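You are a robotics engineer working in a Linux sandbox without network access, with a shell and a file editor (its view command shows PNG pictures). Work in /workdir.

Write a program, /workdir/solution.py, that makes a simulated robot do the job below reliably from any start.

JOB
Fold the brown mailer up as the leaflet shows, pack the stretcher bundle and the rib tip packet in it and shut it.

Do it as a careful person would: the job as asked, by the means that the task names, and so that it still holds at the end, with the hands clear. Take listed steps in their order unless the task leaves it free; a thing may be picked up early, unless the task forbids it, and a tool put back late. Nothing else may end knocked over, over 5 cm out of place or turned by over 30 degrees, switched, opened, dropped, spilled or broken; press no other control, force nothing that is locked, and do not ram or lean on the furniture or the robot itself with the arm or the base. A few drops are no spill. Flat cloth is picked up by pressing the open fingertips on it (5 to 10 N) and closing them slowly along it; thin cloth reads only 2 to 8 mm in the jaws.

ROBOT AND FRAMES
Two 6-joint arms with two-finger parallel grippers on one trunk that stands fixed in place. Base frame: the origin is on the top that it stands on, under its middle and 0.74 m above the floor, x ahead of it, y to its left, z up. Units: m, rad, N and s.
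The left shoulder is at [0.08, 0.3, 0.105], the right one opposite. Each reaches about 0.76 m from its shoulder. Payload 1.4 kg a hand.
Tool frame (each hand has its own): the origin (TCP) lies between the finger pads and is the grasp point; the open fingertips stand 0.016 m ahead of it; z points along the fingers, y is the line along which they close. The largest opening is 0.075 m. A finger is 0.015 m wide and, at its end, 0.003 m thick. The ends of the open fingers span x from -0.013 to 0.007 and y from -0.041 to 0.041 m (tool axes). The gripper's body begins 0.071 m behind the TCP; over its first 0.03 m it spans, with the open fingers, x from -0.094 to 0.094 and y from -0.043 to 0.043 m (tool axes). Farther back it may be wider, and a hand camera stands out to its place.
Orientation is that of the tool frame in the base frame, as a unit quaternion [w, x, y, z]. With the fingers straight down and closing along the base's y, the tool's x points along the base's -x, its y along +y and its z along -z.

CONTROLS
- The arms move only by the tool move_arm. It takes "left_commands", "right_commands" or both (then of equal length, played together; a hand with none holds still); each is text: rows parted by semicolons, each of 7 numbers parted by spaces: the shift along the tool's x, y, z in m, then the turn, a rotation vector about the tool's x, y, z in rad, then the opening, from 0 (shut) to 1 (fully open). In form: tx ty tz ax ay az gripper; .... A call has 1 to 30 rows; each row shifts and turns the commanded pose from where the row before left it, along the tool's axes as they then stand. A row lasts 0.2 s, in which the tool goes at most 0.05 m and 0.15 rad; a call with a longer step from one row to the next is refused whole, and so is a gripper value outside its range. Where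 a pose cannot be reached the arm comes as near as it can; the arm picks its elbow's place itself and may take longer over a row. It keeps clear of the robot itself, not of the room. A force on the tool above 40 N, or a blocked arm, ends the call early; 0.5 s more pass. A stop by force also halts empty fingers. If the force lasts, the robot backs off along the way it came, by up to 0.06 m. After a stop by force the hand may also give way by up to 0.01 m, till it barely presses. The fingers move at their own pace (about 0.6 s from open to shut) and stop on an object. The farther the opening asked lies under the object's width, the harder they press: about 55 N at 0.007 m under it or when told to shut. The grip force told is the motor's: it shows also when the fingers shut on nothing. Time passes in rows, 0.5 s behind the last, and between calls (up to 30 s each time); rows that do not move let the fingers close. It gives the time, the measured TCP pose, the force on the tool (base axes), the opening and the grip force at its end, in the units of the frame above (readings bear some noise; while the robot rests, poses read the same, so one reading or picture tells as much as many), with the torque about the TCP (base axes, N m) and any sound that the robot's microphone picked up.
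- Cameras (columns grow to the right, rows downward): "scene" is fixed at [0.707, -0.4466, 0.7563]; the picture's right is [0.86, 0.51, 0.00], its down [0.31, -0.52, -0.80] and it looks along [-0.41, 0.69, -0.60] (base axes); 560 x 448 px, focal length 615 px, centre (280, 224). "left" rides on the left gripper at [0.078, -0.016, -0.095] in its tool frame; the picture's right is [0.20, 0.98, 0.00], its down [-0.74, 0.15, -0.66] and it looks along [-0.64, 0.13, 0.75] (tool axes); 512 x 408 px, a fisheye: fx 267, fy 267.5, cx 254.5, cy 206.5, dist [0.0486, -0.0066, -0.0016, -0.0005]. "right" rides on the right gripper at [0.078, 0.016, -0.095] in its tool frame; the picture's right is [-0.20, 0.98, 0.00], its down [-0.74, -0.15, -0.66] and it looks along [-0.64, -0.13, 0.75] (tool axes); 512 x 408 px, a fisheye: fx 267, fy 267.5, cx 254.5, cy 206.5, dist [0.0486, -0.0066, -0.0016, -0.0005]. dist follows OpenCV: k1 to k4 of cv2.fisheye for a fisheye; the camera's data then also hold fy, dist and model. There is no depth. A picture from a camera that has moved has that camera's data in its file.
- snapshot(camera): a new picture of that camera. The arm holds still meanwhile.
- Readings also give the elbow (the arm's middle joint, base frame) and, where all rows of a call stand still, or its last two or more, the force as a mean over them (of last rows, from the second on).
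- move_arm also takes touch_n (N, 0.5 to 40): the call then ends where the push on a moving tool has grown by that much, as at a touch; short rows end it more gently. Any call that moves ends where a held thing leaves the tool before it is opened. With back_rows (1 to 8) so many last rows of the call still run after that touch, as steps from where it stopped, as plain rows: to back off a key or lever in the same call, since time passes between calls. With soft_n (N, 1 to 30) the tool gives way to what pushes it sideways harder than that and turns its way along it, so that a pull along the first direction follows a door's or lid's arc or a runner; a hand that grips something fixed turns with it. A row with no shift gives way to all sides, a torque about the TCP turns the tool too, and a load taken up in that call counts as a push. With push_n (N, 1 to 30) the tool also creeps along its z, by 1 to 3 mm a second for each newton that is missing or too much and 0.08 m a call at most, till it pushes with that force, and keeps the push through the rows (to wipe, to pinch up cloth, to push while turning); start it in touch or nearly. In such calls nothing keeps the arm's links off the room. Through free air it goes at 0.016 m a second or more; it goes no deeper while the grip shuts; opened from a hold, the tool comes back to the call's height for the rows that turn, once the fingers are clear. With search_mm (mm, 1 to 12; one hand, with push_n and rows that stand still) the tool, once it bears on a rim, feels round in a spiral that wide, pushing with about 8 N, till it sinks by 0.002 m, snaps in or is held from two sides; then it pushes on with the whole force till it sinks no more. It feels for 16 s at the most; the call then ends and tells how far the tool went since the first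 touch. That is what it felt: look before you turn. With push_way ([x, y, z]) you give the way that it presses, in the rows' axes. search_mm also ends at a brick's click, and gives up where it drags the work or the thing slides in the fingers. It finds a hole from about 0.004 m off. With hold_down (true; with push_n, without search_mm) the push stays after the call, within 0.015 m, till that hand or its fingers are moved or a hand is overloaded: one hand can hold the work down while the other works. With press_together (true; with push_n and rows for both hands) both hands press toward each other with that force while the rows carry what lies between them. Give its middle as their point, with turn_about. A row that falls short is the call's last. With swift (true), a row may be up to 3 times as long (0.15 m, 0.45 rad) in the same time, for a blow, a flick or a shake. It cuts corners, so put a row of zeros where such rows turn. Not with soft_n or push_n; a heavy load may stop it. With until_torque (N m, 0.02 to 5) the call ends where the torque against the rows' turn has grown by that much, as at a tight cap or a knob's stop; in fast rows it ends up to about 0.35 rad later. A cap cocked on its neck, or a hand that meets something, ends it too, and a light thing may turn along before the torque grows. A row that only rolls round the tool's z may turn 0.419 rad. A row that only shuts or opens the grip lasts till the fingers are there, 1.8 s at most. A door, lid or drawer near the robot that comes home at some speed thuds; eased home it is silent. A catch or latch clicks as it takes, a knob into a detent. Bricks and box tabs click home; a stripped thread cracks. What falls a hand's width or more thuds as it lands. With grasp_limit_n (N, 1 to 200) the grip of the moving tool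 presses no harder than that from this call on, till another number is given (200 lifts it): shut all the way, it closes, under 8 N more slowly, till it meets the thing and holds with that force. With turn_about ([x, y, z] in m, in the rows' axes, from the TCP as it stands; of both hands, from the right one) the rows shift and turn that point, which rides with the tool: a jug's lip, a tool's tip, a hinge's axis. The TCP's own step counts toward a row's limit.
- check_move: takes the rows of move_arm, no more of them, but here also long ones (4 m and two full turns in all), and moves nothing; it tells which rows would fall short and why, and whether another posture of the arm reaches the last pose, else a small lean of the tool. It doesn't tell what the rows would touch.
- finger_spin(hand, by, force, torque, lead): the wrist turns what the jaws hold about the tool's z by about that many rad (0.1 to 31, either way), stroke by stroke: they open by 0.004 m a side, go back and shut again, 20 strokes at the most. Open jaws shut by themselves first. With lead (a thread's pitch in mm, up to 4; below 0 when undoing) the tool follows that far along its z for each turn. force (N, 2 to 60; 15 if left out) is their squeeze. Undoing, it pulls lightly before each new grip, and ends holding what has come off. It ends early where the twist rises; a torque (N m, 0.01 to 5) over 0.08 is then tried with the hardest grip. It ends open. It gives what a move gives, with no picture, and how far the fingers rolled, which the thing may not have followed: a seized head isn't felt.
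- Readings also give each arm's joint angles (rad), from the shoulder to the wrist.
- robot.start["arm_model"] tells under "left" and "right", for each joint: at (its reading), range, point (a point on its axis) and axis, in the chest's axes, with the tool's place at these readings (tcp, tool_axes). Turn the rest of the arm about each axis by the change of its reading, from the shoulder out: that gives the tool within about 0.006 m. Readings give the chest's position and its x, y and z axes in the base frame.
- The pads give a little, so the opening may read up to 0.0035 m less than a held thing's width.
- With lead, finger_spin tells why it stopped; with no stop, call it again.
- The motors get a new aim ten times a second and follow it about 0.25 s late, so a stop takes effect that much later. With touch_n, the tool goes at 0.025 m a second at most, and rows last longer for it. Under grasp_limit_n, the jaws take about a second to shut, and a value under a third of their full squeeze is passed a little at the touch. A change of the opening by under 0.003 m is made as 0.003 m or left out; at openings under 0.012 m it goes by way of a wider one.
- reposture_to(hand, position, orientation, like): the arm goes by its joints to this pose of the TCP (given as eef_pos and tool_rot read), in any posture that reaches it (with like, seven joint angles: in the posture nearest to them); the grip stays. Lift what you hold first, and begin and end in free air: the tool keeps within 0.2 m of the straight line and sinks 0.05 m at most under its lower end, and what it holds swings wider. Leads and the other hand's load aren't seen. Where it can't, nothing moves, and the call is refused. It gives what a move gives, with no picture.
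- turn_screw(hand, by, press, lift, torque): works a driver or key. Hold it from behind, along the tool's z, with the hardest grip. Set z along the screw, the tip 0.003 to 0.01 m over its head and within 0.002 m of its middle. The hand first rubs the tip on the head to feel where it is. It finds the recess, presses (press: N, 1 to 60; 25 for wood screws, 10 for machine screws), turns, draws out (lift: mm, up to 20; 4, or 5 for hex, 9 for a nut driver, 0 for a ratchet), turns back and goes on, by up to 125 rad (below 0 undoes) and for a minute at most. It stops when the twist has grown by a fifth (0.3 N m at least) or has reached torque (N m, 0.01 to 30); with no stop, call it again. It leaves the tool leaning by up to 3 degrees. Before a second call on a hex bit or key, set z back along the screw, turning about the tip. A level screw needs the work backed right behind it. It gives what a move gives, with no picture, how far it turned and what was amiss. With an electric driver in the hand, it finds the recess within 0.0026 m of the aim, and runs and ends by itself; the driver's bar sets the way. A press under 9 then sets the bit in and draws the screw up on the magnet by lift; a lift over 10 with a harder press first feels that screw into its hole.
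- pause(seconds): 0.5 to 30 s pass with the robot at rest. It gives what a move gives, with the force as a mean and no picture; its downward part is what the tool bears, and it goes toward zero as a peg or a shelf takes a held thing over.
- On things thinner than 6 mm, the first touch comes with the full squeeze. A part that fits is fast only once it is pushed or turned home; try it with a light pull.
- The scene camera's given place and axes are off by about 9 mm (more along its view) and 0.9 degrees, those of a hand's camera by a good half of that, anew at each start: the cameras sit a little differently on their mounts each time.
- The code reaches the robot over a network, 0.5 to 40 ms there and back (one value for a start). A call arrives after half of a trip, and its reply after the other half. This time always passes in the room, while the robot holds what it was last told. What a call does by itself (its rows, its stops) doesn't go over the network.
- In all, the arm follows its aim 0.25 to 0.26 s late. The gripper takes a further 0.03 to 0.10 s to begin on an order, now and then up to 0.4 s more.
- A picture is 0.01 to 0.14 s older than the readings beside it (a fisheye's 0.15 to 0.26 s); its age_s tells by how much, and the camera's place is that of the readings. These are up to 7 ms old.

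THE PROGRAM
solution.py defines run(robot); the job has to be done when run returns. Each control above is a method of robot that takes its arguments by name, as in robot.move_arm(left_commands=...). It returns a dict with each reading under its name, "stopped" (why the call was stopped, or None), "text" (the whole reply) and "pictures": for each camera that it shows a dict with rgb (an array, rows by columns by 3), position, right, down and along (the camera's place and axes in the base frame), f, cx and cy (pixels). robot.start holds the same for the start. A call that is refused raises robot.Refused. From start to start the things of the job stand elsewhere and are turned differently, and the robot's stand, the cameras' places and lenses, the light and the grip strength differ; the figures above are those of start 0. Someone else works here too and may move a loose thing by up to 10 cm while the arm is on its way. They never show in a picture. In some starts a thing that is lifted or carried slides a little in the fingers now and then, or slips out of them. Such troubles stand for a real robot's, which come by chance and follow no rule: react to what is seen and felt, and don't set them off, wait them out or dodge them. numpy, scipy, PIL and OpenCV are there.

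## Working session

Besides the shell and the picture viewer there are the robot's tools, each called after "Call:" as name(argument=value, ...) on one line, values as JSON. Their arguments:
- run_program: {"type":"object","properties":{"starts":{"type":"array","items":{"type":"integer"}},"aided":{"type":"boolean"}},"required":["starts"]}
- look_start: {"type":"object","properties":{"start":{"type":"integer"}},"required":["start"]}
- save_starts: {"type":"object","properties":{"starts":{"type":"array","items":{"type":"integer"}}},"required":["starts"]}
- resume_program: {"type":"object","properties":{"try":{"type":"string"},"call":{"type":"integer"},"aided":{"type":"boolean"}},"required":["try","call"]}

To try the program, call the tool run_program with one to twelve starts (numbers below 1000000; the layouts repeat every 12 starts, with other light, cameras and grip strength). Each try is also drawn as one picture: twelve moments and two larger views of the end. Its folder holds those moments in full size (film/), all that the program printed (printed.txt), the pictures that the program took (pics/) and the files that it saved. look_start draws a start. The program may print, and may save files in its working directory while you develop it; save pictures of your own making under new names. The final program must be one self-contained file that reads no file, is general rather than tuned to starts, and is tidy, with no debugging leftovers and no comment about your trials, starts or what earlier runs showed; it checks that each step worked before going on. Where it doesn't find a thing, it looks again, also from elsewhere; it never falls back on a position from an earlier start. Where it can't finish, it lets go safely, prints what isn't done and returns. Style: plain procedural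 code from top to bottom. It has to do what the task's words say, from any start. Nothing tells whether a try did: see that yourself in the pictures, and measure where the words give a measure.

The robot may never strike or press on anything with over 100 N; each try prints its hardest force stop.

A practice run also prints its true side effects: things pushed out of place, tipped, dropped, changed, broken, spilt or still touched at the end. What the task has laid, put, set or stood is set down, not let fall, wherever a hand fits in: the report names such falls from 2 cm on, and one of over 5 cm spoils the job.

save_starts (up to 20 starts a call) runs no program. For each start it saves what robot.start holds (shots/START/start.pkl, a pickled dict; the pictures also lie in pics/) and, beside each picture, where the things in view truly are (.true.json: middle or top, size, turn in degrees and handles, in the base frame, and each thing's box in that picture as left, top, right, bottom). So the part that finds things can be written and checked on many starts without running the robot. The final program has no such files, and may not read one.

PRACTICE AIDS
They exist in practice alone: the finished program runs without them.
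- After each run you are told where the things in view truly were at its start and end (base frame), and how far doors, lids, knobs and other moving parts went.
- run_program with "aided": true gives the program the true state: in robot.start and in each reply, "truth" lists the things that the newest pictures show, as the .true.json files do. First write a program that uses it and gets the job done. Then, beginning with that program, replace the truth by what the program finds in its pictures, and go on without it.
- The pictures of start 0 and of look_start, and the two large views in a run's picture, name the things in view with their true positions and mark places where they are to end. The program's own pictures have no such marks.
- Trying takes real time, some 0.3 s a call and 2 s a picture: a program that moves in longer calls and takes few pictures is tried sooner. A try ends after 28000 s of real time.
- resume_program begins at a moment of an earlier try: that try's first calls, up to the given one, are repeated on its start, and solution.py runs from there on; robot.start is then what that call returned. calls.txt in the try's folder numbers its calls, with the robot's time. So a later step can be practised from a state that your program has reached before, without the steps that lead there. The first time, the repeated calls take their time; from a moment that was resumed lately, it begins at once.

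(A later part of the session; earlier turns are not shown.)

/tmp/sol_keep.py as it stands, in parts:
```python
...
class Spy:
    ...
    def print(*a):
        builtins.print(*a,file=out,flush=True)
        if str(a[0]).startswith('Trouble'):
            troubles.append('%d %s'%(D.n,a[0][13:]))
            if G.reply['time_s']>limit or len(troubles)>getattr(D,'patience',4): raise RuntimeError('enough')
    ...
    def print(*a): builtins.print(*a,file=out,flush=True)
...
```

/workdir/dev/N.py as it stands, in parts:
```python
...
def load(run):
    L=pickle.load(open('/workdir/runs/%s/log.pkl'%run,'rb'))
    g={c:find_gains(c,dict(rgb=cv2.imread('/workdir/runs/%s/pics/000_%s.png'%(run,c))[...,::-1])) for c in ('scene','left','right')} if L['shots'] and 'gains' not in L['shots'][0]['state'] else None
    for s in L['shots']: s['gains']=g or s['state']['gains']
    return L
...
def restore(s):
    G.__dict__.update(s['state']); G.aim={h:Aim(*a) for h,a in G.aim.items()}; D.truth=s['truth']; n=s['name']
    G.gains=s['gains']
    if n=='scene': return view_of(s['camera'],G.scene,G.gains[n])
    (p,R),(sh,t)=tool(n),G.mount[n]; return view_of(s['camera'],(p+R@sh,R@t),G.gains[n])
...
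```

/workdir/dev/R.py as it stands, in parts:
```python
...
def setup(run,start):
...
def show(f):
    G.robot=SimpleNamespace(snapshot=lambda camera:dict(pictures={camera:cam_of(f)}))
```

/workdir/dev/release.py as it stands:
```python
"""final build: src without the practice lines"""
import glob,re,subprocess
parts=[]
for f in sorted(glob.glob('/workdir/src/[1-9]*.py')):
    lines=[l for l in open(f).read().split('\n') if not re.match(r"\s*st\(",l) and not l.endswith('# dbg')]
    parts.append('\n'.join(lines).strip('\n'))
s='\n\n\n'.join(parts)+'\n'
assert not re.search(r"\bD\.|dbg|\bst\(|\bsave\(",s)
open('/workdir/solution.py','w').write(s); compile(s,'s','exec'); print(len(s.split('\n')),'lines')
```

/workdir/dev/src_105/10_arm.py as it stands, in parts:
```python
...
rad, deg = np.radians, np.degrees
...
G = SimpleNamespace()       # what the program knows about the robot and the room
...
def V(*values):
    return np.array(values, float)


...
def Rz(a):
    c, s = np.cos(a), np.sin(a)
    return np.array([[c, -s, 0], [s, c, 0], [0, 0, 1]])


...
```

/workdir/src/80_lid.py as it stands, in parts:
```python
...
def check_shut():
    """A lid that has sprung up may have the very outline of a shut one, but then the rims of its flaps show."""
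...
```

View /workdir/pics/m.png

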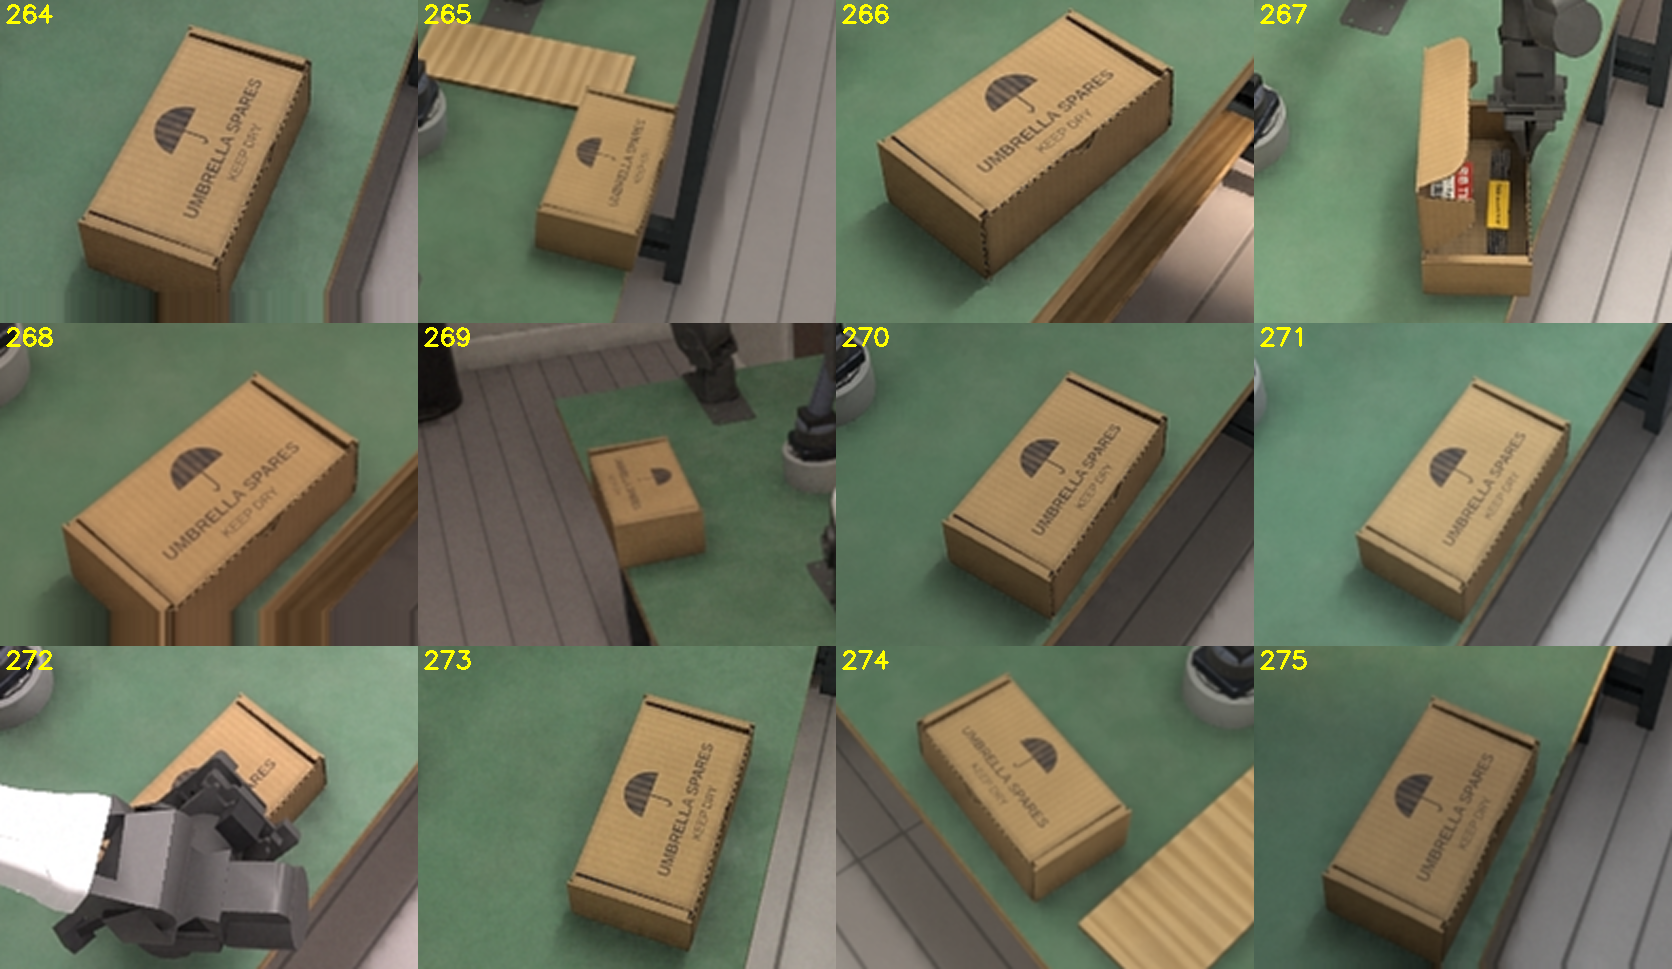

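```bash
cd /workdir && sed -n 1,135p src/60_sides.py; grep -h "Trouble" runs/08[7-9]*/log.txt runs/09*/log.txt runs/1*/log.txt | cut -c1-90 | sort | uniq -c | sort -rn | head -30; grep -l "ear has not held" runs/08[0-9]*/log.txt runs/09*/log.txt runs/1*/log.txt
```

```text
# ---------------------------------------------------------------- the side walls

def pointing(heading, elevation, roll):
    """Tool axes with the fingers pointing down at `elevation` toward a heading, their broad side `roll` right of up."""
    z = V(cosd(elevation) * cosd(heading), cosd(elevation) * sind(heading), -sind(elevation))
    right = V(sind(heading), -cosd(heading), 0)
    return frame(z, np.cross(cosd(roll) * np.cross(right, z) + sind(roll) * right, z))


def ear_way(h, wall):
    """The aims with which the shut fingertips push an ear round its crease, nearly flat against its wall."""
    s, height, radius = (1, 28, 34) if wall == 'front' else (-1, np.interp(G.folds['back'], (75, 88), (23, 27)), 31.5)
    R = pointing(78, 40, 0) if s > 0 else pointing(136, 54, -155)
    hinge = V(s * (54 + height / np.tan(rad(G.folds[wall]))), -97.3, height)
    aims = []
    for angle in (-30 if s > 0 else -26, 0, 30, 60, 90, 115, 140, 158, 172):
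        out, ahead = V(-s * sind(angle), -cosd(angle), 0), V(-s * cosd(angle), sind(angle), 0)
        point = hinge + (radius + 8 * (angle < 0)) * out - 4 * ahead
        aims.append(on_box(h, point, R, 0.0, 290 / radius * spring(max(angle, 0)) * ahead, tip=TIP))
    return aims


def holding(g, box=None, press=8.0):
    """The aim of the hand that holds the front wall upright."""
    return on_front(g, 88, -50, 35, press=press, box=box)


def hold_at(g, box):
    """Slide the mailer to a place by its front wall and hold it down there."""
    if G.holder == OTHER[g]:
        leave(G.holder)
    if not G.holder:
        take(g, lambda: holding(g, press=0)._replace(grip=0.5))
        G.holder = g
    go(g, holding(g, press=0), *(holding(g, blend(G.box, box, t), 0) for t in (0.33, 0.67, 1)), holding(g, box), step=0.02)
    check_pinch(g)
    G.box = box
    observe()


def set_down_at(g, box):
    """Leave the mailer at a place."""
    shift, turn = gap_between(G.box, box)
    if shift > 0.015 or turn > 6:
        hold_at(g, box)
    if G.holder:
        leave(G.holder)
        observe()


def beside(h, aim, out, up):
    """An aim shifted out to the hand's own side of the mailer, and up (mm)."""
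    return shifted(aim, G.box[1] @ V(0, out * SIDE[h], up) / 1000)


def fold_ear(h, wall):
    swing(h, beside(h, ear_way(h, wall)[0], 70, 24))
    sight(h)
    way = ear_way(h, wall)
    go(h, way[0], step=0.02)
    st('at ear', h)
    go(h, *way[1:], step=0.01)
    st('ear', h)
    square = way[4]._replace(force=ZERO)
    go(h, way[6]._replace(force=way[6].force / 2), square, beside(h, square, 70, 24), step=0.015)
    G.folds['%s %s ear' % (h, wall)] = 90


# The inner fingertip's way round a side flap: its x, y and z and the opening (mm), the fingers' elevation and
# their tilt toward the front wall (degrees), and the push along y and z (N).
SCOOP = ((6, -245, 22, 0, 30, 0, 0, 0), (6, -197, 18, 0, 30, 0, 0, 0), (6, -180, 68, 0, 30, 0, 1, 1),
         (6, -160, 85, 20, 32, 0, 1, 1), (6, -145, 93, 42, 35, 0, 1, 0.5), (6, -128, 98, 62, 39, 0, 1.2, 0.5),
         (6, -100, 100, 62, 46, 0, 1.5, 0), (6, -76, 95, 62, 48, 0, 1.5, -1), (6, -64, 87, 56, 50, 0, 0.5, -1.5),
         (6, -62, 75, 50, 62, 0, 0.5, -2), (6, -190, 100, 62, 52, 0, 0, 0))
OVER = ((8, -180, 88, 62, 68, 18, 0, 0), (8, -145, 90, 62, 64, 18, 0.5, 0), (8, -112, 100, 62, 56, 18, 1.2, 0),
        (8, -76, 95, 62, 52, 18, 1.5, -1))
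OVER_CURLED = ((8, -150, 92, 70, 42, 18, 0, 0), (8, -120, 92, 70, 41, 18, 0, 0), (8, -88, 92, 70, 41, 18, 1.5, 0),
               (8, -57, 92, 68, 44, 18, 2.5, 0))
DOWN = ((8, -64, 86, 55, 52, 18, 0.5, -1.5), (8, -62, 73, 48, 65, 18, 0.5, -2), (6, -62, 55, 43, 80, 15, 0.5, -3),
        (4, -64, 38, 40, 90, 10, 0, -2), (3, -68, 28, 35, 90, 7, 0, -1), (3, -81, 28, 22, 90, 7, 0, 0))


def roll_aim(h, x, y, z, opening, elevation, tilt, *push):
    R = Ry(rad(tilt)) @ pointing(np.interp(elevation, (40, 60), (85, 90)), elevation, 90)
    return on_box(h, (x, y, z), R, opening / 75, V(0, *push), tip=TIP + opening / 2000 * Y)


def side_place(h):
    """Where a hand can fold the ears and the flap on its own side."""
    box = placed(h, min(0.26, G.edge - 0.08), *((0.09, 10) if h == G.first else (0.03, 15)))
    aims = [beside(h, ear_way(h, wall)[k], out, out / 3) for wall in ('front', 'back') for k, out in ((0, 70), (0, 0), (4, 70), (4, 0), (8, 0))]
    aims += [beside(h, roll_aim(h, *SCOOP[k]), 0, up) for k, up in ((0, 45), (0, 0), (9, 0), (-1, 0))]
    return find_place(box, [(OTHER[h], holding(OTHER[h]))] + [(h, aim) for aim in aims])


def fold_ears(h):
    hold_at(OTHER[h], side_place(h))
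    fold_ear(h, 'front')
    fold_ear(h, 'back')
    park(h)
    if h == G.first:
        G.folds['back'] = 56
    expect({h + ' front ear': 90, h + ' back ear': 90})


def lift_flap(h):
    """Get under the side flap while the other hand tips the mailer, and curl it, so that it stays up by itself."""
    g, G.heard = OTHER[h], ''
    if min(G.folds[h + ' front ear'], G.folds[h + ' back ear']) < 60:
        fold_ears(h)
    hold_at(g, side_place(h))
    swing(h, beside(h, roll_aim(h, *SCOOP[0]), 0, 45))
    level = G.box
    sight(h)
    way = [roll_aim(h, *point) for point in SCOOP]
    go(g, holding(g, level, 0), holding(g, rolled(h, level, 17, 141 if h == G.first else 101), 0.5), step=0.015)
    st('rolled', g)
    go(h, *way[:2], step=0.015)
    go(g, holding(g, level), step=0.015)
    st('level', h, g)
    go(h, *way[2:-1], step=0.013)
    st('curl', h)
    go(h, *way[8:5:-1], way[-1], step=0.015)
    park(h)
    G.folds[h + ' top'] = 30
    expect({h + ' outer': 48})


def tip_on_box(h):
    """Where the middle between the fingertips is in the mailer's frame (mm), written for the right hand."""
    (p, R), (c, B) = tool(h), G.box
    return for_hand(h, 1000 * B.T @ (p + R @ TIP - c), R)[0]

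     11 Trouble with the lid: the lid does not stay shut.
      9 Trouble with the lid: the lid did not come down.
      7     print('Trouble with %s: %s.' % (what, trouble))
      4 Trouble with the tuck flap: the mailer is not where it should be.
      4 Trouble with the second good: a move ended early: row 1 (row 1: the arm would meet the rob
      3 Trouble with the right wing: the fold of the right wing has not held.
      3 Trouble with the back wall: the right hand has no hold of the card.
      2 Trouble with the tuck flap: the right hand has no hold of the card.
      2 Trouble with the tuck flap: the finger did not get round with the tuck flap.
      2 Trouble with the second good: the mailer is not where it should be.
      2 Trouble with the rib tip packet: the rib tip packet could not be laid in the mailer.
      2 Trouble with the lid: the right hand has no hold of the card.
      2 Trouble with the back wall: the left hand has no hold of the card.
      1 Trouble with the second good: the stretcher bundle is nowhere to be seen.
      1 Trouble with the right ears: the mailer is not where it should be.
      1 Trouble with the lid: a move ended early: stopped in row 11 (left hand): the force on the 
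      1 Trouble with the left wing: the fingers have missed the wing.
      1 Trouble with the left flap: the fold of the left outer has not held.
      1 Trouble with the first good: the mailer is not where it should be.
      1 Trouble with the back wall: the left hand is held back.
```

```bash
cd /workdir/dev && cat > c43.py <<'E'
from R import *
import N,multiprocessing as mp
def one(c):
    r,n=c
    if r=='111_start272':
        F=dict(load('110_start260')['shots'][-2]['state']['folds']); setup(r,(0.236,0.198,77)); show('/workdir/runs/111_start272/pics/%d_scene.png'%n); G.folds=F; G.box=(V(0.285,0.018,0),Rz(rad(-3)))
    else:
        s=[s for s in load(r)['shots'] if s['n']==n and s['name']=='scene'][0]; restore(s)
        G.robot=SimpleNamespace(snapshot=lambda camera:dict(pictures={camera:s['camera']}))
    N.locate=N._locate
    try: check_shut(); return c,'shut',round(G.folds['lid'])
    except Failed as e: return c,str(e)
with mp.Pool(2) as p: print(*p.map(one,[('111_start272',413),('111_start272',414),('110_start260',372),('104_start238',374),('106_start243',385),('095_start97',398)],1),sep='\n')
E
python3 c43.py
```

```text
setup [-5.  4. -2.] -13.6 -13.0
(('111_start272', 413), 'shut', 86)
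(('111_start272', 414), 'shut', 86)
(('110_start260', 372), 'shut', 86)
(('104_start238', 374), 'the lid does not stay shut')
(('106_start243', 385), 'the lid does not stay shut')
(('095_start97', 398), 'the lid does not stay shut')
```

```bash
cd /workdir && python3 dev/release.py && cp solution.py dev/release_112.py && diff dev/release_111.py solution.py
```

```text
2104 lines
1910c1910
<     if not 0.005 < pinched < 0.012:
---
>     if not 0.005 < pinched < 0.012:         # two layers of card; the tuck flap may hide the wing from the camera
1912c1912
<     expect({h + ' wing': 89})
---
>     observe()
1983c1983
<     """A lid that has sprung up may have nearly the outline of a shut one, so both are fitted."""
---
>     """A lid that has sprung up may have the very outline of a shut one, but then the rims of its flaps show."""
1989c1989,1990
<         if not (sprung and G.folds['lid'] < 65 and sprung.support > shut.support):
---
>         if not (sprung and G.folds['lid'] < 60 and sprung.support > shut.support
>                 and rim_score(look('scene'), sprung.box, sprung.folds, 'lid') > 72):
```

Call:
run_program(starts=[276,277,278,279,280,281,282,283,284,285,286,287], aided=false)

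```text
start 276: the program ran to its end; ended at 861 s after 383 calls; force stops 0; side effects: none; picture: runs/112_start276/film.png
truly, at the start (base frame, m): brown mailer middle [0.257, 0.204, 0.002], turned 52.0 degrees; stretcher bundle middle [0.125, 0.55, 0.018], turned -177.0 degrees; brown mailer inside top [0.254, 0.206, 0.003], turned 52.0 degrees; rib tip packet middle [0.268, 0.552, 0.019], turned 94.0 degrees; brown mailer right front ear middle [0.398, 0.248, 0.002], turned to -0.0 degrees (shut 90.0, open 0.0); brown mailer right wall top middle [0.36, 0.336, 0.002], turned to 0.0 degrees (shut 90.0, open 0.0); brown mailer right outer wall middle [0.338, 0.308, 0.002], turned to -0.0 degrees (shut 90.0, open 0.0); brown mailer right inner wall middle [0.381, 0.363, 0.002], turned to 0.0 degrees (shut 90.0, open 0.0); brown mailer right back ear middle [0.265, 0.351, 0.002], turned to 0.0 degrees (shut 90.0, open 0.0); brown mailer front wall middle [0.324, 0.151, 0.002], turned to 0.0 degrees (shut 90.0, open 0.0); brown mailer back wall middle [0.189, 0.256, 0.002], turned to -0.0 degrees (shut 90.0, open 0.0); brown mailer right lid wing middle [0.193, 0.397, 0.002], turned to 0.0 degrees (shut 90.0, open 0.0); brown mailer lid middle [0.123, 0.308, 0.002], turned to -0.0 degrees (shut 90.0, open 0.0); brown mailer left front ear middle [0.249, 0.056, 0.002], turned to -0.0 degrees (shut 90.0, open 0.0); brown mailer left outer wall middle [0.175, 0.099, 0.002], turned to -0.0 degrees (shut 90.0, open 0.0); brown mailer left back ear middle [0.116, 0.16, 0.002], turned to 0.0 degrees (shut 90.0, open 0.0)
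truly, at the end (base frame, m): brown mailer middle [0.257, 0.016, 0.002], turned 80.0 degrees; stretcher bundle middle [0.278, 0.019, 0.012], turned -98.0 degrees; rib tip packet middle [0.234, 0.044, 0.013], turned -100.0 degrees; goods board middle [0.17, 0.551, 0.005], turned 91.0 degrees; brown mailer right wall top middle [0.273, 0.113, 0.065], turned to 82.0 degrees (shut 90.0, open 0.0); brown mailer right outer wall middle [0.274, 0.116, 0.033], turned to 89.6 degrees (shut 90.0, open 0.0); brown mailer right inner wall middle [0.273, 0.109, 0.035], turned to 97.3 degrees (shut 90.0, open 0.0); brown mailer right lid wing middle [0.271, 0.105, 0.039], turned to 90.4 degrees (shut 90.0, open 0.0)
truly, parts that move: brown mailer right front ear turns from 90 (shut) to 0 (open) degrees: -0 at the start, -27.8 to 172 on the way, 89.5 at the end; brown mailer right wall top turns from 90 (shut) to 0 (open) degrees: 0 at the start, 0 to 99.4 on the way, 82 at the end; brown mailer right outer wall turns from 90 (shut) to 0 (open) degrees: -0 at the start, -0.9 to 90.4 on the way, 89.6 at the end; brown mailer right inner wall turns from 90 (shut) to 0 (open) degrees: 0 at the start, 0 to 102.6 on the way, 97.3 at the end; brown mailer right back ear turns from 90 (shut) to 0 (open) degrees: 0 at the start, -4 to 172 on the way, 89.5 at the end; brown mailer front wall turns from 90 (shut) to 0 (open) degrees: 0 at the start, -3.1 to 148 on the way, 89.2 at the end; brown mailer back wall turns from 90 (shut) to 0 (open) degrees: -0 at the start, -0.4 to 144.1 on the way, 91.2 at the end; brown mailer right lid wing turns from 90 (shut) to 0 (open) degrees: 0 at the start, 0 to 172 on the way, 90.4 at the end
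The mailer is folded, packed and shut.

start 277: the program ran to its end; ended at 935 s after 406 calls; force stops 0; side effects: none; picture: runs/112_start277/film.png
truly, at the start (base frame, m): brown mailer middle [0.209, -0.174, 0.002], turned 92.0 degrees; stretcher bundle middle [0.059, 0.146, 0.018], turned -179.0 degrees; brown mailer inside top [0.205, -0.174, 0.003], turned 92.0 degrees; rib tip packet middle [0.202, 0.144, 0.019], turned 92.0 degrees; brown mailer left front ear middle [0.298, -0.292, 0.002], turned to -0.0 degrees (shut 90.0, open 0.0); brown mailer front wall middle [0.294, -0.171, 0.002], turned to -0.0 degrees (shut 90.0, open 0.0); brown mailer left outer wall middle [0.214, -0.306, 0.002], turned to -0.0 degrees (shut 90.0, open 0.0); brown mailer left wall top middle [0.215, -0.341, 0.002], turned to 0.0 degrees (shut 90.0, open 0.0); brown mailer left inner wall middle [0.216, -0.375, 0.002], turned to 0.0 degrees (shut 90.0, open 0.0); brown mailer left back ear middle [0.129, -0.298, 0.002], turned to 0.0 degrees (shut 90.0, open 0.0); brown mailer right front ear middle [0.289, -0.05, 0.002], turned to -0.0 degrees (shut 90.0, open 0.0); brown mailer back wall middle [0.124, -0.177, 0.002], turned to -0.0 degrees (shut 90.0, open 0.0); brown mailer right outer wall middle [0.205, -0.041, 0.002], turned to -0.0 degrees (shut 90.0, open 0.0); goods board middle [0.104, 0.146, 0.005], turned 89.0 degrees; brown mailer right inner wall middle [0.202, 0.028, 0.002], turned to 0.0 degrees (shut 90.0, open 0.0); brown mailer left lid wing middle [0.044, -0.292, 0.002], turned to 0.0 degrees (shut 90.0, open 0.0)
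truly, at the end (base frame, m): brown mailer middle [0.254, -0.037, 0.002], turned 91.0 degrees; stretcher bundle middle [0.277, -0.034, 0.012], turned 93.0 degrees; red rosette middle [0.065, 0.625, 0.021], turned 90.0 degrees; square blue handle middle [0.065, 0.685, 0.037], turned 90.0 degrees; peg board middle [0.0, 0.655, 0.02], turned 90.0 degrees; top notch middle [0.0, 0.685, 0.016], turned 90.0 degrees; brown mailer left wall top middle [0.256, -0.134, 0.065], turned to 83.7 degrees (shut 90.0, open 0.0); brown mailer left outer wall middle [0.256, -0.138, 0.033], turned to 89.6 degrees (shut 90.0, open 0.0); brown mailer left front ear middle [0.287, -0.133, 0.032], turned to 89.5 degrees (shut 90.0, open 0.0); brown mailer left inner wall middle [0.256, -0.13, 0.034], turned to 95.6 degrees (shut 90.0, open 0.0); brown mailer left lid wing middle [0.255, -0.126, 0.039], turned to 89.1 degrees (shut 90.0, open 0.0); goods board middle [0.104, 0.148, 0.005], turned 90.0 degrees
truly, parts that move: brown mailer left front ear turns from 90 (shut) to 0 (open) degrees: -0 at the start, -27.8 to 172 on the way, 89.5 at the end; brown mailer front wall turns from 90 (shut) to 0 (open) degrees: -0 at the start, -3.1 to 148.1 on the way, 89.2 at the end; brown mailer left outer wall turns from 90 (shut) to 0 (open) degrees: -0 at the start, -0.7 to 90.4 on the way, 89.6 at the end; brown mailer left wall top turns from 90 (shut) to 0 (open) degrees: 0 at the start, 0 to 97.4 on the way, 83.7 at the end; brown mailer left inner wall turns from 90 (shut) to 0 (open) degrees: 0 at the start, 0 to 110 on the way, 95.6 at the end; brown mailer left back ear turns from 90 (shut) to 0 (open) degrees: 0 at the start, -3 to 172 on the way, 89.5 at the end; brown mailer right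 front ear turns from 90 (shut) to 0 (open) degrees: -0 at the start, -27.8 to 172 on the way, 89.5 at the end; brown mailer back wall turns from 90 (shut) to 0 (open) degrees: -0 at the start, -0.5 to 142.1 on the way, 91.2 at the end
The mailer is folded, packed and shut.

start 278: the program ran to its end; ended at 966 s after 458 calls; force stops 0; side effects: none; picture: runs/112_start278/film.png
truly, at the start (base frame, m): brown mailer middle [0.21, 0.158, 0.002], turned 59.0 degrees; stretcher bundle middle [0.123, 0.602, 0.018], turned 104.0 degrees; brown mailer inside top [0.206, 0.161, 0.003], turned 59.0 degrees; rib tip packet middle [0.154, 0.462, 0.019], turned 15.0 degrees; brown mailer right inner wall middle [0.314, 0.331, 0.002], turned to 0.0 degrees (shut 90.0, open 0.0); brown mailer right front ear middle [0.344, 0.219, 0.002], turned to -0.0 degrees (shut 90.0, open 0.0); brown mailer right wall top middle [0.296, 0.302, 0.002], turned to 0.0 degrees (shut 90.0, open 0.0); brown mailer right outer wall middle [0.278, 0.272, 0.002], turned to -0.0 degrees (shut 90.0, open 0.0); brown mailer right back ear middle [0.2, 0.306, 0.002], turned to 0.0 degrees (shut 90.0, open 0.0); brown mailer front wall middle [0.283, 0.114, 0.002], turned to 0.0 degrees (shut 90.0, open 0.0); brown mailer back wall middle [0.136, 0.203, 0.002], turned to -0.0 degrees (shut 90.0, open 0.0); brown mailer right lid wing middle [0.123, 0.343, 0.002], turned to 0.0 degrees (shut 90.0, open 0.0); brown mailer left front ear middle [0.219, 0.011, 0.002], turned to -0.0 degrees (shut 90.0, open 0.0); brown mailer lid middle [0.065, 0.246, 0.002], turned to -0.0 degrees (shut 90.0, open 0.0); brown mailer left outer wall middle [0.141, 0.045, 0.002], turned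 to -0.0 degrees (shut 90.0, open 0.0); goods board middle [0.133, 0.558, 0.005], turned 12.0 degrees
truly, at the end (base frame, m): brown mailer middle [0.168, 0.058, 0.002], turned 51.0 degrees; stretcher bundle middle [0.197, 0.041, 0.012], turned -133.0 degrees; brown mailer inside top [0.165, 0.061, 0.003], turned 51.0 degrees; rib tip packet middle [0.168, 0.081, 0.013], turned -131.0 degrees; goods board middle [0.133, 0.558, 0.005], turned 12.0 degrees; brown mailer right wall top middle [0.229, 0.134, 0.065], turned to 83.1 degrees (shut 90.0, open 0.0); brown mailer right outer wall middle [0.231, 0.137, 0.033], turned to 89.6 degrees (shut 90.0, open 0.0); brown mailer right lid wing middle [0.227, 0.126, 0.076], turned to 88.6 degrees (shut 90.0, open 0.0); brown mailer right inner wall middle [0.227, 0.131, 0.034], turned to 96.2 degrees (shut 90.0, open 0.0)
truly, parts that move: brown mailer right inner wall turns from 90 (shut) to 0 (open) degrees: 0 at the start, 0 to 105.9 on the way, 96.2 at the end; brown mailer right front ear turns from 90 (shut) to 0 (open) degrees: -0 at the start, -27.8 to 172 on the way, 89.5 at the end; brown mailer right wall top turns from 90 (shut) to 0 (open) degrees: 0 at the start, 0 to 99.4 on the way, 83.1 at the end; brown mailer right outer wall turns from 90 (shut) to 0 (open) degrees: -0 at the start, -0.7 to 90.4 on the way, 89.6 at the end; brown mailer right back ear turns from 90 (shut) to 0 (open) degrees: 0 at the start, -2.1 to 172 on the way, 89.5 at the end; brown mailer front wall turns from 90 (shut) to 0 (open) degrees: 0 at the start, -2.2 to 148.3 on the way, 90.9 at the end; brown mailer back wall turns from 90 (shut) to 0 (open) degrees: -0 at the start, -0.1 to 143.5 on the way, 91.2 at the end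; brown mailer right lid wing turns from 90 (shut) to 0 (open) degrees: 0 at the start, 0 to 172 on the way, 88.6 at the end
Trouble with the lid: the lid does not stay shut.
Trouble with the lid: the lid does not stay shut.
Trouble with the lid: the lid does not stay shut.
Trouble with the lid: the lid does not stay shut.
Stopped, since the lid does not stay shut. Not done: the lid.

start 279: the program ran to its end; ended at 875 s after 386 calls; force stops 0; side effects: none; picture: runs/112_start279/film.png
truly, at the start (base frame, m): brown mailer middle [0.202, 0.228, 0.002], turned 82.0 degrees; stretcher bundle middle [0.144, 0.534, 0.018], turned -124.0 degrees; brown mailer inside top [0.198, 0.228, 0.003], turned 82.0 degrees; rib tip packet middle [0.228, 0.649, 0.019], turned 147.0 degrees; brown mailer right front ear middle [0.302, 0.337, 0.002], turned to -0.0 degrees (shut 90.0, open 0.0); brown mailer front wall middle [0.286, 0.216, 0.002], turned to 0.0 degrees (shut 90.0, open 0.0); brown mailer right outer wall middle [0.22, 0.359, 0.002], turned to -0.0 degrees (shut 90.0, open 0.0); brown mailer right wall top middle [0.225, 0.394, 0.002], turned to 0.0 degrees (shut 90.0, open 0.0); brown mailer right inner wall middle [0.229, 0.428, 0.002], turned to 0.0 degrees (shut 90.0, open 0.0); brown mailer left front ear middle [0.269, 0.096, 0.002], turned to -0.0 degrees (shut 90.0, open 0.0); brown mailer right back ear middle [0.135, 0.36, 0.002], turned to 0.0 degrees (shut 90.0, open 0.0); brown mailer back wall middle [0.117, 0.24, 0.002], turned to -0.0 degrees (shut 90.0, open 0.0); brown mailer left outer wall middle [0.184, 0.097, 0.002], turned to -0.0 degrees (shut 90.0, open 0.0); brown mailer left wall top middle [0.179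, 0.062, 0.002], turned to 0.0 degrees (shut 90.0, open 0.0); brown mailer left back ear middle [0.102, 0.119, 0.002], turned to 0.0 degrees (shut 90.0, open 0.0); brown mailer left inner wall middle [0.174, 0.028, 0.002], turned to 0.0 degrees (shut 90.0, open 0.0)
truly, at the end (base frame, m): brown mailer middle [0.278, 0.034, 0.002], turned 86.0 degrees; stretcher bundle middle [0.302, 0.026, 0.012], turned 85.0 degrees; rib tip packet middle [0.258, 0.059, 0.013], turned -96.0 degrees; goods board middle [0.17, 0.57, 0.005], turned 144.0 degrees; brown mailer right wall top middle [0.285, 0.132, 0.065], turned to 82.0 degrees (shut 90.0, open 0.0); brown mailer right outer wall middle [0.285, 0.135, 0.033], turned to 89.6 degrees (shut 90.0, open 0.0); brown mailer right inner wall middle [0.284, 0.128, 0.035], turned to 97.3 degrees (shut 90.0, open 0.0); brown mailer right lid wing middle [0.283, 0.124, 0.039], turned to 89.1 degrees (shut 90.0, open 0.0)
truly, parts that move: brown mailer right front ear turns from 90 (shut) to 0 (open) degrees: -0 at the start, -26.4 to 172 on the way, 89.5 at the end; brown mailer front wall turns from 90 (shut) to 0 (open) degrees: 0 at the start, -3.2 to 147.4 on the way, 89.2 at the end; brown mailer right outer wall turns from 90 (shut) to 0 (open) degrees: -0 at the start, -0.9 to 90.4 on the way, 89.6 at the end; brown mailer right wall top turns from 90 (shut) to 0 (open) degrees: 0 at the start, 0 to 99.4 on the way, 82 at the end; brown mailer right inner wall turns from 90 (shut) to 0 (open) degrees: 0 at the start, 0 to 110.2 on the way, 97.3 at the end; brown mailer left front ear turns from 90 (shut) to 0 (open) degrees: -0 at the start, -26.4 to 172 on the way, 89.5 at the end; brown mailer right back ear turns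 from 90 (shut) to 0 (open) degrees: 0 at the start, -4.4 to 172 on the way, 89.5 at the end; brown mailer back wall turns from 90 (shut) to 0 (open) degrees: -0 at the start, -0.4 to 144 on the way, 91.2 at the end
The mailer is folded, packed and shut.

start 280: the program ran to its end; ended at 854 s after 375 calls; force stops 0; side effects: none; picture: runs/112_start280/film.png
truly, at the start (base frame, m): brown mailer middle [0.231, 0.214, 0.002], turned 75.0 degrees; stretcher bundle middle [0.092, 0.596, 0.018], turned 126.0 degrees; brown mailer inside top [0.227, 0.215, 0.003], turned 75.0 degrees; rib tip packet middle [0.172, 0.478, 0.019], turned 37.0 degrees; brown mailer right front ear middle [0.344, 0.31, 0.002], turned to -0.0 degrees (shut 90.0, open 0.0); brown mailer front wall middle [0.314, 0.192, 0.002], turned to 0.0 degrees (shut 90.0, open 0.0); brown mailer right outer wall middle [0.265, 0.342, 0.002], turned to -0.0 degrees (shut 90.0, open 0.0); brown mailer right wall top middle [0.274, 0.376, 0.002], turned to 0.0 degrees (shut 90.0, open 0.0); brown mailer right inner wall middle [0.283, 0.409, 0.002], turned to 0.0 degrees (shut 90.0, open 0.0); brown mailer right back ear middle [0.181, 0.353, 0.002], turned to 0.0 degrees (shut 90.0, open 0.0); brown mailer left front ear middle [0.281, 0.075, 0.002], turned to -0.0 degrees (shut 90.0, open 0.0); brown mailer back wall middle [0.148, 0.236, 0.002], turned to -0.0 degrees (shut 90.0, open 0.0); brown mailer left outer wall middle [0.197, 0.086, 0.002], turned to -0.0 degrees (shut 90.0, open 0.0); brown mailer right lid wing middle [0.096, 0.366, 0.002], turned to 0.0 degrees (shut 90.0, open 0.0); brown mailer left wall top middle [0.188, 0.052, 0.002], turned to 0.0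 degrees (shut 90.0, open 0.0); brown mailer left back ear middle [0.119, 0.118, 0.002], turned to 0.0 degrees (shut 90.0, open 0.0)
truly, at the end (base frame, m): brown mailer middle [0.297, 0.023, 0.002], turned 91.0 degrees; stretcher bundle middle [0.318, 0.026, 0.012], turned -89.0 degrees; rib tip packet middle [0.272, 0.041, 0.013], turned -90.0 degrees; goods board middle [0.117, 0.559, 0.005], turned 34.0 degrees; white tray middle [-0.195, 0.615, 0.015], turned 90.0 degrees; brown mailer right wall top middle [0.296, 0.121, 0.065], turned to 81.7 degrees (shut 90.0, open 0.0); brown mailer right outer wall middle [0.296, 0.124, 0.033], turned to 89.6 degrees (shut 90.0, open 0.0); brown mailer right inner wall middle [0.296, 0.117, 0.035], turned to 97.6 degrees (shut 90.0, open 0.0)
truly, parts that move: brown mailer right front ear turns from 90 (shut) to 0 (open) degrees: -0 at the start, -27.6 to 172 on the way, 89.5 at the end; brown mailer front wall turns from 90 (shut) to 0 (open) degrees: 0 at the start, -3.1 to 147.8 on the way, 89.2 at the end; brown mailer right outer wall turns from 90 (shut) to 0 (open) degrees: -0 at the start, -0.7 to 90.4 on the way, 89.6 at the end; brown mailer right wall top turns from 90 (shut) to 0 (open) degrees: 0 at the start, 0 to 99.4 on the way, 81.7 at the end; brown mailer right inner wall turns from 90 (shut) to 0 (open) degrees: 0 at the start, 0 to 104.2 on the way, 97.6 at the end; brown mailer right back ear turns from 90 (shut) to 0 (open) degrees: 0 at the start, -2.9 to 172 on the way, 89.5 at the end; brown mailer left front ear turns from 90 (shut) to 0 (open) degrees: -0 at the start, -27.6 to 172 on the way, 89.5 at the end; brown mailer back wall turns from 90 (shut) to 0 (open) degrees: -0 at the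 start, -0.4 to 143.7 on the way, 91.2 at the end
The mailer is folded, packed and shut.

start 281: the program ran to its end; ended at 929 s after 414 calls; force stops 0; side effects: none; picture: runs/112_start281/film.png
truly, at the start (base frame, m): brown mailer middle [0.166, 0.118, 0.002], turned 87.0 degrees; stretcher bundle middle [0.071, 0.634, 0.018], turned 77.0 degrees; brown mailer inside top [0.162, 0.118, 0.003], turned 87.0 degrees; rib tip packet middle [0.034, 0.496, 0.019], turned -12.0 degrees; brown mailer right front ear middle [0.258, 0.234, 0.002], turned to -0.0 degrees (shut 90.0, open 0.0); brown mailer right inner wall middle [0.178, 0.319, 0.002], turned to 0.0 degrees (shut 90.0, open 0.0); brown mailer right wall top middle [0.176, 0.285, 0.002], turned to 0.0 degrees (shut 90.0, open 0.0); brown mailer right outer wall middle [0.174, 0.25, 0.002], turned to -0.0 degrees (shut 90.0, open 0.0); brown mailer front wall middle [0.251, 0.113, 0.002], turned to 0.0 degrees (shut 90.0, open 0.0); brown mailer right back ear middle [0.09, 0.244, 0.002], turned to 0.0 degrees (shut 90.0, open 0.0); brown mailer left inner wall middle [0.154, -0.084, 0.002], turned to 0.0 degrees (shut 90.0, open 0.0); brown mailer left front ear middle [0.243, -0.008, 0.002], turned to -0.0 degrees (shut 90.0, open 0.0); brown mailer left wall top middle [0.156, -0.049, 0.002], turned to 0.0 degrees (shut 90.0, open 0.0); brown mailer back wall middle [0.081, 0.123, 0.002], turned to -0.0 degrees (shut 90.0, open 0.0); brown mailer left outer wall middle [0.158, -0.015, 0.002], turned to -0.0 degrees (shut 90.0, open 0.0); brown mailer right lid wing middle [0.004, 0.24, 0.002], turned to 0.0 degrees (shut 90.0, open 0.0)
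truly, at the end (base frame, m): brown mailer middle [0.252, 0.026, 0.002], turned 87.0 degrees; stretcher bundle middle [0.274, 0.024, 0.012], turned -93.0 degrees; rib tip packet middle [0.231, 0.05, 0.013], turned 84.0 degrees; goods board middle [0.059, 0.59, 0.005], turned -15.0 degrees; brown mailer right wall top middle [0.257, 0.123, 0.065], turned to 84.9 degrees (shut 90.0, open 0.0); brown mailer right outer wall middle [0.257, 0.127, 0.033], turned to 89.6 degrees (shut 90.0, open 0.0); brown mailer right inner wall middle [0.257, 0.12, 0.034], turned to 94.4 degrees (shut 90.0, open 0.0); brown mailer right lid wing middle [0.255, 0.116, 0.039], turned to 89.1 degrees (shut 90.0, open 0.0)
truly, parts that move: brown mailer right front ear turns from 90 (shut) to 0 (open) degrees: -0 at the start, -27.8 to 172 on the way, 89.5 at the end; brown mailer right inner wall turns from 90 (shut) to 0 (open) degrees: 0 at the start, 0 to 104 on the way, 94.4 at the end; brown mailer right wall top turns from 90 (shut) to 0 (open) degrees: 0 at the start, 0 to 99.2 on the way, 84.9 at the end; brown mailer right outer wall turns from 90 (shut) to 0 (open) degrees: -0 at the start, -0.9 to 90.4 on the way, 89.6 at the end; brown mailer front wall turns from 90 (shut) to 0 (open) degrees: 0 at the start, -3 to 148.3 on the way, 89.2 at the end; brown mailer right back ear turns from 90 (shut) to 0 (open) degrees: 0 at the start, -2.9 to 172 on the way, 89.5 at the end; brown mailer left inner wall turns from 90 (shut) to 0 (open) degrees: 0 at the start, 0 to 111.4 on the way, 97.3 at the end; brown mailer left front ear turns from 90 (shut) to 0 (open) degrees: -0 at the start, -27.8 to 172 on the way, 89.5 at the end
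The mailer is folded, packed and shut.

start 282: the program ran to its end; ended at 865 s after 379 calls; force stops 0; side effects: none; picture: runs/112_start282/film.png
truly, at the start (base frame, m): brown mailer middle [0.213, 0.127, 0.002], turned 96.0 degrees; stretcher bundle middle [0.155, 0.599, 0.018], turned 43.0 degrees; brown mailer inside top [0.209, 0.126, 0.003], turned 96.0 degrees; rib tip packet middle [0.048, 0.504, 0.019], turned -46.0 degrees; brown mailer right front ear middle [0.284, 0.257, 0.002], turned to -0.0 degrees (shut 90.0, open 0.0); brown mailer front wall middle [0.298, 0.136, 0.002], turned to 0.0 degrees (shut 90.0, open 0.0); brown mailer right outer wall middle [0.199, 0.258, 0.002], turned to -0.0 degrees (shut 90.0, open 0.0); brown mailer right wall top middle [0.195, 0.293, 0.002], turned to 0.0 degrees (shut 90.0, open 0.0); brown mailer right inner wall middle [0.191, 0.327, 0.002], turned to 0.0 degrees (shut 90.0, open 0.0); brown mailer left inner wall middle [0.235, -0.074, 0.002], turned to 0.0 degrees (shut 90.0, open 0.0); brown mailer right back ear middle [0.116, 0.238, 0.002], turned to 0.0 degrees (shut 90.0, open 0.0); brown mailer left front ear middle [0.31, 0.015, 0.002], turned to -0.0 degrees (shut 90.0, open 0.0); brown mailer left wall top middle [0.232, -0.04, 0.002], turned to 0.0 degrees (shut 90.0, open 0.0); brown mailer back wall middle [0.128, 0.117, 0.002], turned to -0.0 degrees (shut 90.0, open 0.0); brown mailer left outer wall middle [0.228, -0.005, 0.002], turned to -0.0 degrees (shut 90.0, open 0.0); brown mailer right lid wing middle [0.032, 0.22, 0.002], turned to 0.0 degrees (shut 90.0, open 0.0)
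truly, at the end (base frame, m): brown mailer middle [0.267, 0.024, 0.002], turned 85.0 degrees; stretcher bundle middle [0.287, 0.024, 0.012], turned -95.0 degrees; rib tip packet middle [0.241, 0.048, 0.013], turned 86.0 degrees; goods board middle [0.121, 0.569, 0.005], turned -49.0 degrees; brown mailer right wall top middle [0.276, 0.121, 0.065], turned to 82.8 degrees (shut 90.0, open 0.0); brown mailer right outer wall middle [0.276, 0.124, 0.033], turned to 89.6 degrees (shut 90.0, open 0.0); brown mailer right inner wall middle [0.276, 0.117, 0.034], turned to 96.5 degrees (shut 90.0, open 0.0); brown mailer right lid wing middle [0.274, 0.113, 0.039], turned to 89.1 degrees (shut 90.0, open 0.0); brown mailer left wall top middle [0.257, -0.073, 0.065], turned to 81.8 degrees (shut 90.0, open 0.0); brown mailer left outer wall middle [0.257, -0.077, 0.033], turned to 89.6 degrees (shut 90.0, open 0.0); brown mailer left front ear middle [0.288, -0.076, 0.032], turned to 89.5 degrees (shut 90.0, open 0.0); brown mailer left inner wall middle [0.258, -0.07, 0.035], turned to 97.5 degrees (shut 90.0, open 0.0)
truly, parts that move: brown mailer right front ear turns from 90 (shut) to 0 (open) degrees: -0 at the start, -27.8 to 172 on the way, 89.5 at the end; brown mailer front wall turns from 90 (shut) to 0 (open) degrees: 0 at the start, -2.9 to 148.1 on the way, 89.2 at the end; brown mailer right outer wall turns from 90 (shut) to 0 (open) degrees: -0 at the start, -0.8 to 90.4 on the way, 89.6 at the end; brown mailer right wall top turns from 90 (shut) to 0 (open) degrees: 0 at the start, 0 to 99.1 on the way, 82.8 at the end; brown mailer right inner wall turns from 90 (shut) to 0 (open) degrees: 0 at the start, 0 to 110.5 on the way, 96.5 at the end; brown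 mailer left inner wall turns from 90 (shut) to 0 (open) degrees: 0 at the start, 0 to 111.3 on the way, 97.5 at the end; brown mailer right back ear turns from 90 (shut) to 0 (open) degrees: 0 at the start, -4.2 to 172 on the way, 89.5 at the end; brown mailer left front ear turns from 90 (shut) to 0 (open) degrees: -0 at the start, -27.8 to 172 on the way, 89.5 at the end
The mailer is folded, packed and shut.

start 283: the program ran to its end; ended at 936 s after 409 calls; force stops 0; side effects: none; picture: runs/112_start283/film.png
truly, at the start (base frame, m): brown mailer middle [0.179, 0.129, 0.002], turned 113.0 degrees; stretcher bundle middle [0.109, 0.504, 0.018], turned -178.0 degrees; brown mailer inside top [0.176, 0.128, 0.003], turned 113.0 degrees; rib tip packet middle [0.252, 0.505, 0.019], turned 93.0 degrees; brown mailer right front ear middle [0.21, 0.274, 0.002], turned to -0.0 degrees (shut 90.0, open 0.0); brown mailer front wall middle [0.258, 0.162, 0.002], turned to 0.0 degrees (shut 90.0, open 0.0); brown mailer left front ear middle [0.304, 0.05, 0.002], turned to -0.0 degrees (shut 90.0, open 0.0); brown mailer right outer wall middle [0.128, 0.251, 0.002], turned to -0.0 degrees (shut 90.0, open 0.0); brown mailer left inner wall middle [0.258, -0.056, 0.002], turned to 0.0 degrees (shut 90.0, open 0.0); brown mailer right wall top middle [0.114, 0.283, 0.002], turned to 0.0 degrees (shut 90.0, open 0.0); brown mailer right inner wall middle [0.101, 0.315, 0.002], turned to 0.0 degrees (shut 90.0, open 0.0); brown mailer left wall top middle [0.244, -0.025, 0.002], turned to 0.0 degrees (shut 90.0, open 0.0); goods board middle [0.154, 0.504, 0.005], turned 90.0 degrees; brown mailer left outer wall middle [0.231,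 0.007, 0.002], turned to -0.0 degrees (shut 90.0, open 0.0); brown mailer right back ear middle [0.055, 0.208, 0.002], turned to 0.0 degrees (shut 90.0, open 0.0); brown mailer back wall middle [0.1, 0.096, 0.002], turned to -0.0 degrees (shut 90.0, open 0.0)
truly, at the end (base frame, m): brown mailer middle [0.294, 0.021, 0.002], turned 89.0 degrees; stretcher bundle middle [0.312, 0.02, 0.012], turned -91.0 degrees; rib tip packet middle [0.268, 0.041, 0.013], turned -94.0 degrees; goods board middle [0.154, 0.504, 0.005], turned 90.0 degrees; white tray middle [-0.195, 0.615, 0.015], turned 90.0 degrees; brown mailer left wall top middle [0.293, -0.077, 0.065], turned to 82.8 degrees (shut 90.0, open 0.0); brown mailer left back ear middle [0.263, -0.077, 0.031], turned to 89.5 degrees (shut 90.0, open 0.0)
truly, parts that move: brown mailer right front ear turns from 90 (shut) to 0 (open) degrees: -0 at the start, -27.8 to 172 on the way, 89.5 at the end; brown mailer front wall turns from 90 (shut) to 0 (open) degrees: 0 at the start, -2.5 to 148.3 on the way, 89.2 at the end; brown mailer left front ear turns from 90 (shut) to 0 (open) degrees: -0 at the start, -27.8 to 172 on the way, 89.5 at the end; brown mailer right outer wall turns from 90 (shut) to 0 (open) degrees: -0 at the start, -0.5 to 90.4 on the way, 89.6 at the end; brown mailer left inner wall turns from 90 (shut) to 0 (open) degrees: 0 at the start, 0 to 111.3 on the way, 96.5 at the end; brown mailer right wall top turns from 90 (shut) to 0 (open) degrees: 0 at the start, 0 to 99 on the way, 83.7 at the end; brown mailer right inner wall turns from 90 (shut) to 0 (open) degrees: 0 at the start, 0 to 107.7 on the way, 95.6 at the end; brown mailer left wall top turns from 90 (shut) to 0 (open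) degrees: 0 at the start, -0.2 to 96.4 on the way, 82.8 at the end
The mailer is folded, packed and shut.

start 284: the program ran to its end; ended at 921 s after 413 calls; force stops 0; side effects: none; picture: runs/112_start284/film.png
truly, at the start (base frame, m): brown mailer middle [0.236, 0.198, 0.002], turned 77.0 degrees; stretcher bundle middle [0.196, 0.577, 0.018], turned 160.0 degrees; brown mailer inside top [0.232, 0.199, 0.003], turned 77.0 degrees; rib tip packet middle [0.329, 0.523, 0.019], turned 71.0 degrees; goods board middle [0.238, 0.56, 0.005], turned 68.0 degrees; white tray middle [-0.145, 0.665, 0.015], turned 90.0 degrees; brown mailer right lid wing middle [0.097, 0.347, 0.002], turned to 0.0 degrees (shut 90.0, open 0.0); brown mailer right inner wall middle [0.283, 0.395, 0.002], turned to 0.0 degrees (shut 90.0, open 0.0); brown mailer right back ear middle [0.182, 0.336, 0.002], turned to 0.0 degrees (shut 90.0, open 0.0); brown mailer right wall top middle [0.275, 0.361, 0.002], turned to 0.0 degrees (shut 90.0, open 0.0); short shaft middle [0.035, 1.025, 0.097], turned 90.0 degrees; brown mailer right outer wall middle [0.267, 0.327, 0.002], turned to -0.0 degrees (shut 90.0, open 0.0); brown mailer left inner wall middle [0.19, 0.002, 0.002], turned to 0.0 degrees (shut 90.0, open 0.0); buffer spring middle [0.1, 1.025, 0.022], turned 90.0 degrees; red rosette middle [0.165, 1.025, 0.021], turned 90.0 degrees; brown mailer left front ear middle [0.29, 0.061, 0.002], turned to -0.0 degrees (shut 90.0, open 0.0)
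truly, at the end (base frame, m): brown mailer middle [0.276, 0.029, 0.002], turned 87.0 degrees; stretcher bundle middle [0.298, 0.027, 0.012], turned -96.0 degrees; rib tip packet middle [0.253, 0.049, 0.013], turned -94.0 degrees; goods board middle [0.238, 0.56, 0.005], turned 68.0 degrees; brown mailer right wall top middle [0.282, 0.126, 0.065], turned to 80.7 degrees (shut 90.0, open 0.0); brown mailer right outer wall middle [0.282, 0.13, 0.033], turned to 89.6 degrees (shut 90.0, open 0.0); brown mailer right inner wall middle [0.282, 0.123, 0.035], turned to 98.6 degrees (shut 90.0, open 0.0); brown mailer right lid wing middle [0.28, 0.119, 0.039], turned to 89.1 degrees (shut 90.0, open 0.0)
truly, parts that move: brown mailer right lid wing turns from 90 (shut) to 0 (open) degrees: 0 at the start, 0 to 172 on the way, 89.1 at the end; brown mailer right inner wall turns from 90 (shut) to 0 (open) degrees: 0 at the start, 0 to 110.9 on the way, 98.6 at the end; brown mailer right back ear turns from 90 (shut) to 0 (open) degrees: 0 at the start, -5.3 to 172 on the way, 89.5 at the end; brown mailer right wall top turns from 90 (shut) to 0 (open) degrees: 0 at the start, 0 to 99.4 on the way, 80.7 at the end; brown mailer right outer wall turns from 90 (shut) to 0 (open) degrees: -0 at the start, -0.9 to 90.4 on the way, 89.6 at the end; brown mailer left inner wall turns from 90 (shut) to 0 (open) degrees: 0 at the start, 0 to 109.9 on the way, 96.5 at the end; brown mailer left front ear turns from 90 (shut) to 0 (open) degrees: -0 at the start, -25.1 to 172 on the way, 89.5 at the end; brown mailer right front ear turns from 90 (shut) to 0 (open) degrees: -0 at the start, -25.1 to 172 on the way, 89.5 at the end
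Trouble with the tuck flap: the fold of the tuck has not held.
The mailer is folded, packed and shut.

start 285: the program ran to its end; ended at 964 s after 429 calls; force stops 0; side effects: none; picture: runs/112_start285/film.png
truly, at the start (base frame, m): brown mailer middle [0.242, 0.159, 0.002], turned 69.0 degrees; stretcher bundle middle [0.211, 0.468, 0.018], turned -124.0 degrees; brown mailer inside top [0.238, 0.16, 0.003], turned 69.0 degrees; rib tip packet middle [0.296, 0.584, 0.019], turned 147.0 degrees; brown mailer right front ear middle [0.364, 0.242, 0.002], turned to -0.0 degrees (shut 90.0, open 0.0); brown mailer right wall top middle [0.302, 0.315, 0.002], turned to 0.0 degrees (shut 90.0, open 0.0); brown mailer right inner wall middle [0.314, 0.347, 0.002], turned to 0.0 degrees (shut 90.0, open 0.0); brown mailer right outer wall middle [0.289, 0.282, 0.002], turned to -0.0 degrees (shut 90.0, open 0.0); brown mailer front wall middle [0.322, 0.128, 0.002], turned to 0.0 degrees (shut 90.0, open 0.0); brown mailer right back ear middle [0.207, 0.302, 0.002], turned to 0.0 degrees (shut 90.0, open 0.0); brown mailer back wall middle [0.162, 0.189, 0.002], turned to -0.0 degrees (shut 90.0, open 0.0); goods board middle [0.238, 0.505, 0.005], turned 144.0 degrees; brown mailer right lid wing middle [0.124, 0.324, 0.002], turned to 0.0 degrees (shut 90.0, open 0.0); brown mailer left front ear middle [0.278, 0.015, 0.002], turned to -0.0 degrees (shut 90.0, open 0.0); brown mailer lid middle [0.084, 0.219, 0.002], turned to -0.0 degrees (shut 90.0, open 0.0); brown mailer left outer wall middle [0.195, 0.035, 0.002], turned to -0.0 degrees (shut 90.0, open 0.0)
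truly, at the end (base frame, m): brown mailer middle [0.295, 0.027, 0.002], turned 88.0 degrees; stretcher bundle middle [0.317, 0.021, 0.012], turned 88.0 degrees; rib tip packet middle [0.273, 0.046, 0.013], turned -97.0 degrees; goods board middle [0.238, 0.505, 0.005], turned 144.0 degrees; brown mailer right wall top middle [0.298, 0.125, 0.065], turned to 81.4 degrees (shut 90.0, open 0.0); brown mailer right outer wall middle [0.298, 0.128, 0.033], turned to 89.6 degrees (shut 90.0, open 0.0); brown mailer right inner wall middle [0.298, 0.121, 0.035], turned to 97.9 degrees (shut 90.0, open 0.0); brown mailer right lid wing middle [0.297, 0.117, 0.039], turned to 89.1 degrees (shut 90.0, open 0.0); white tray middle [-0.145, 0.565, 0.015], turned 90.0 degrees
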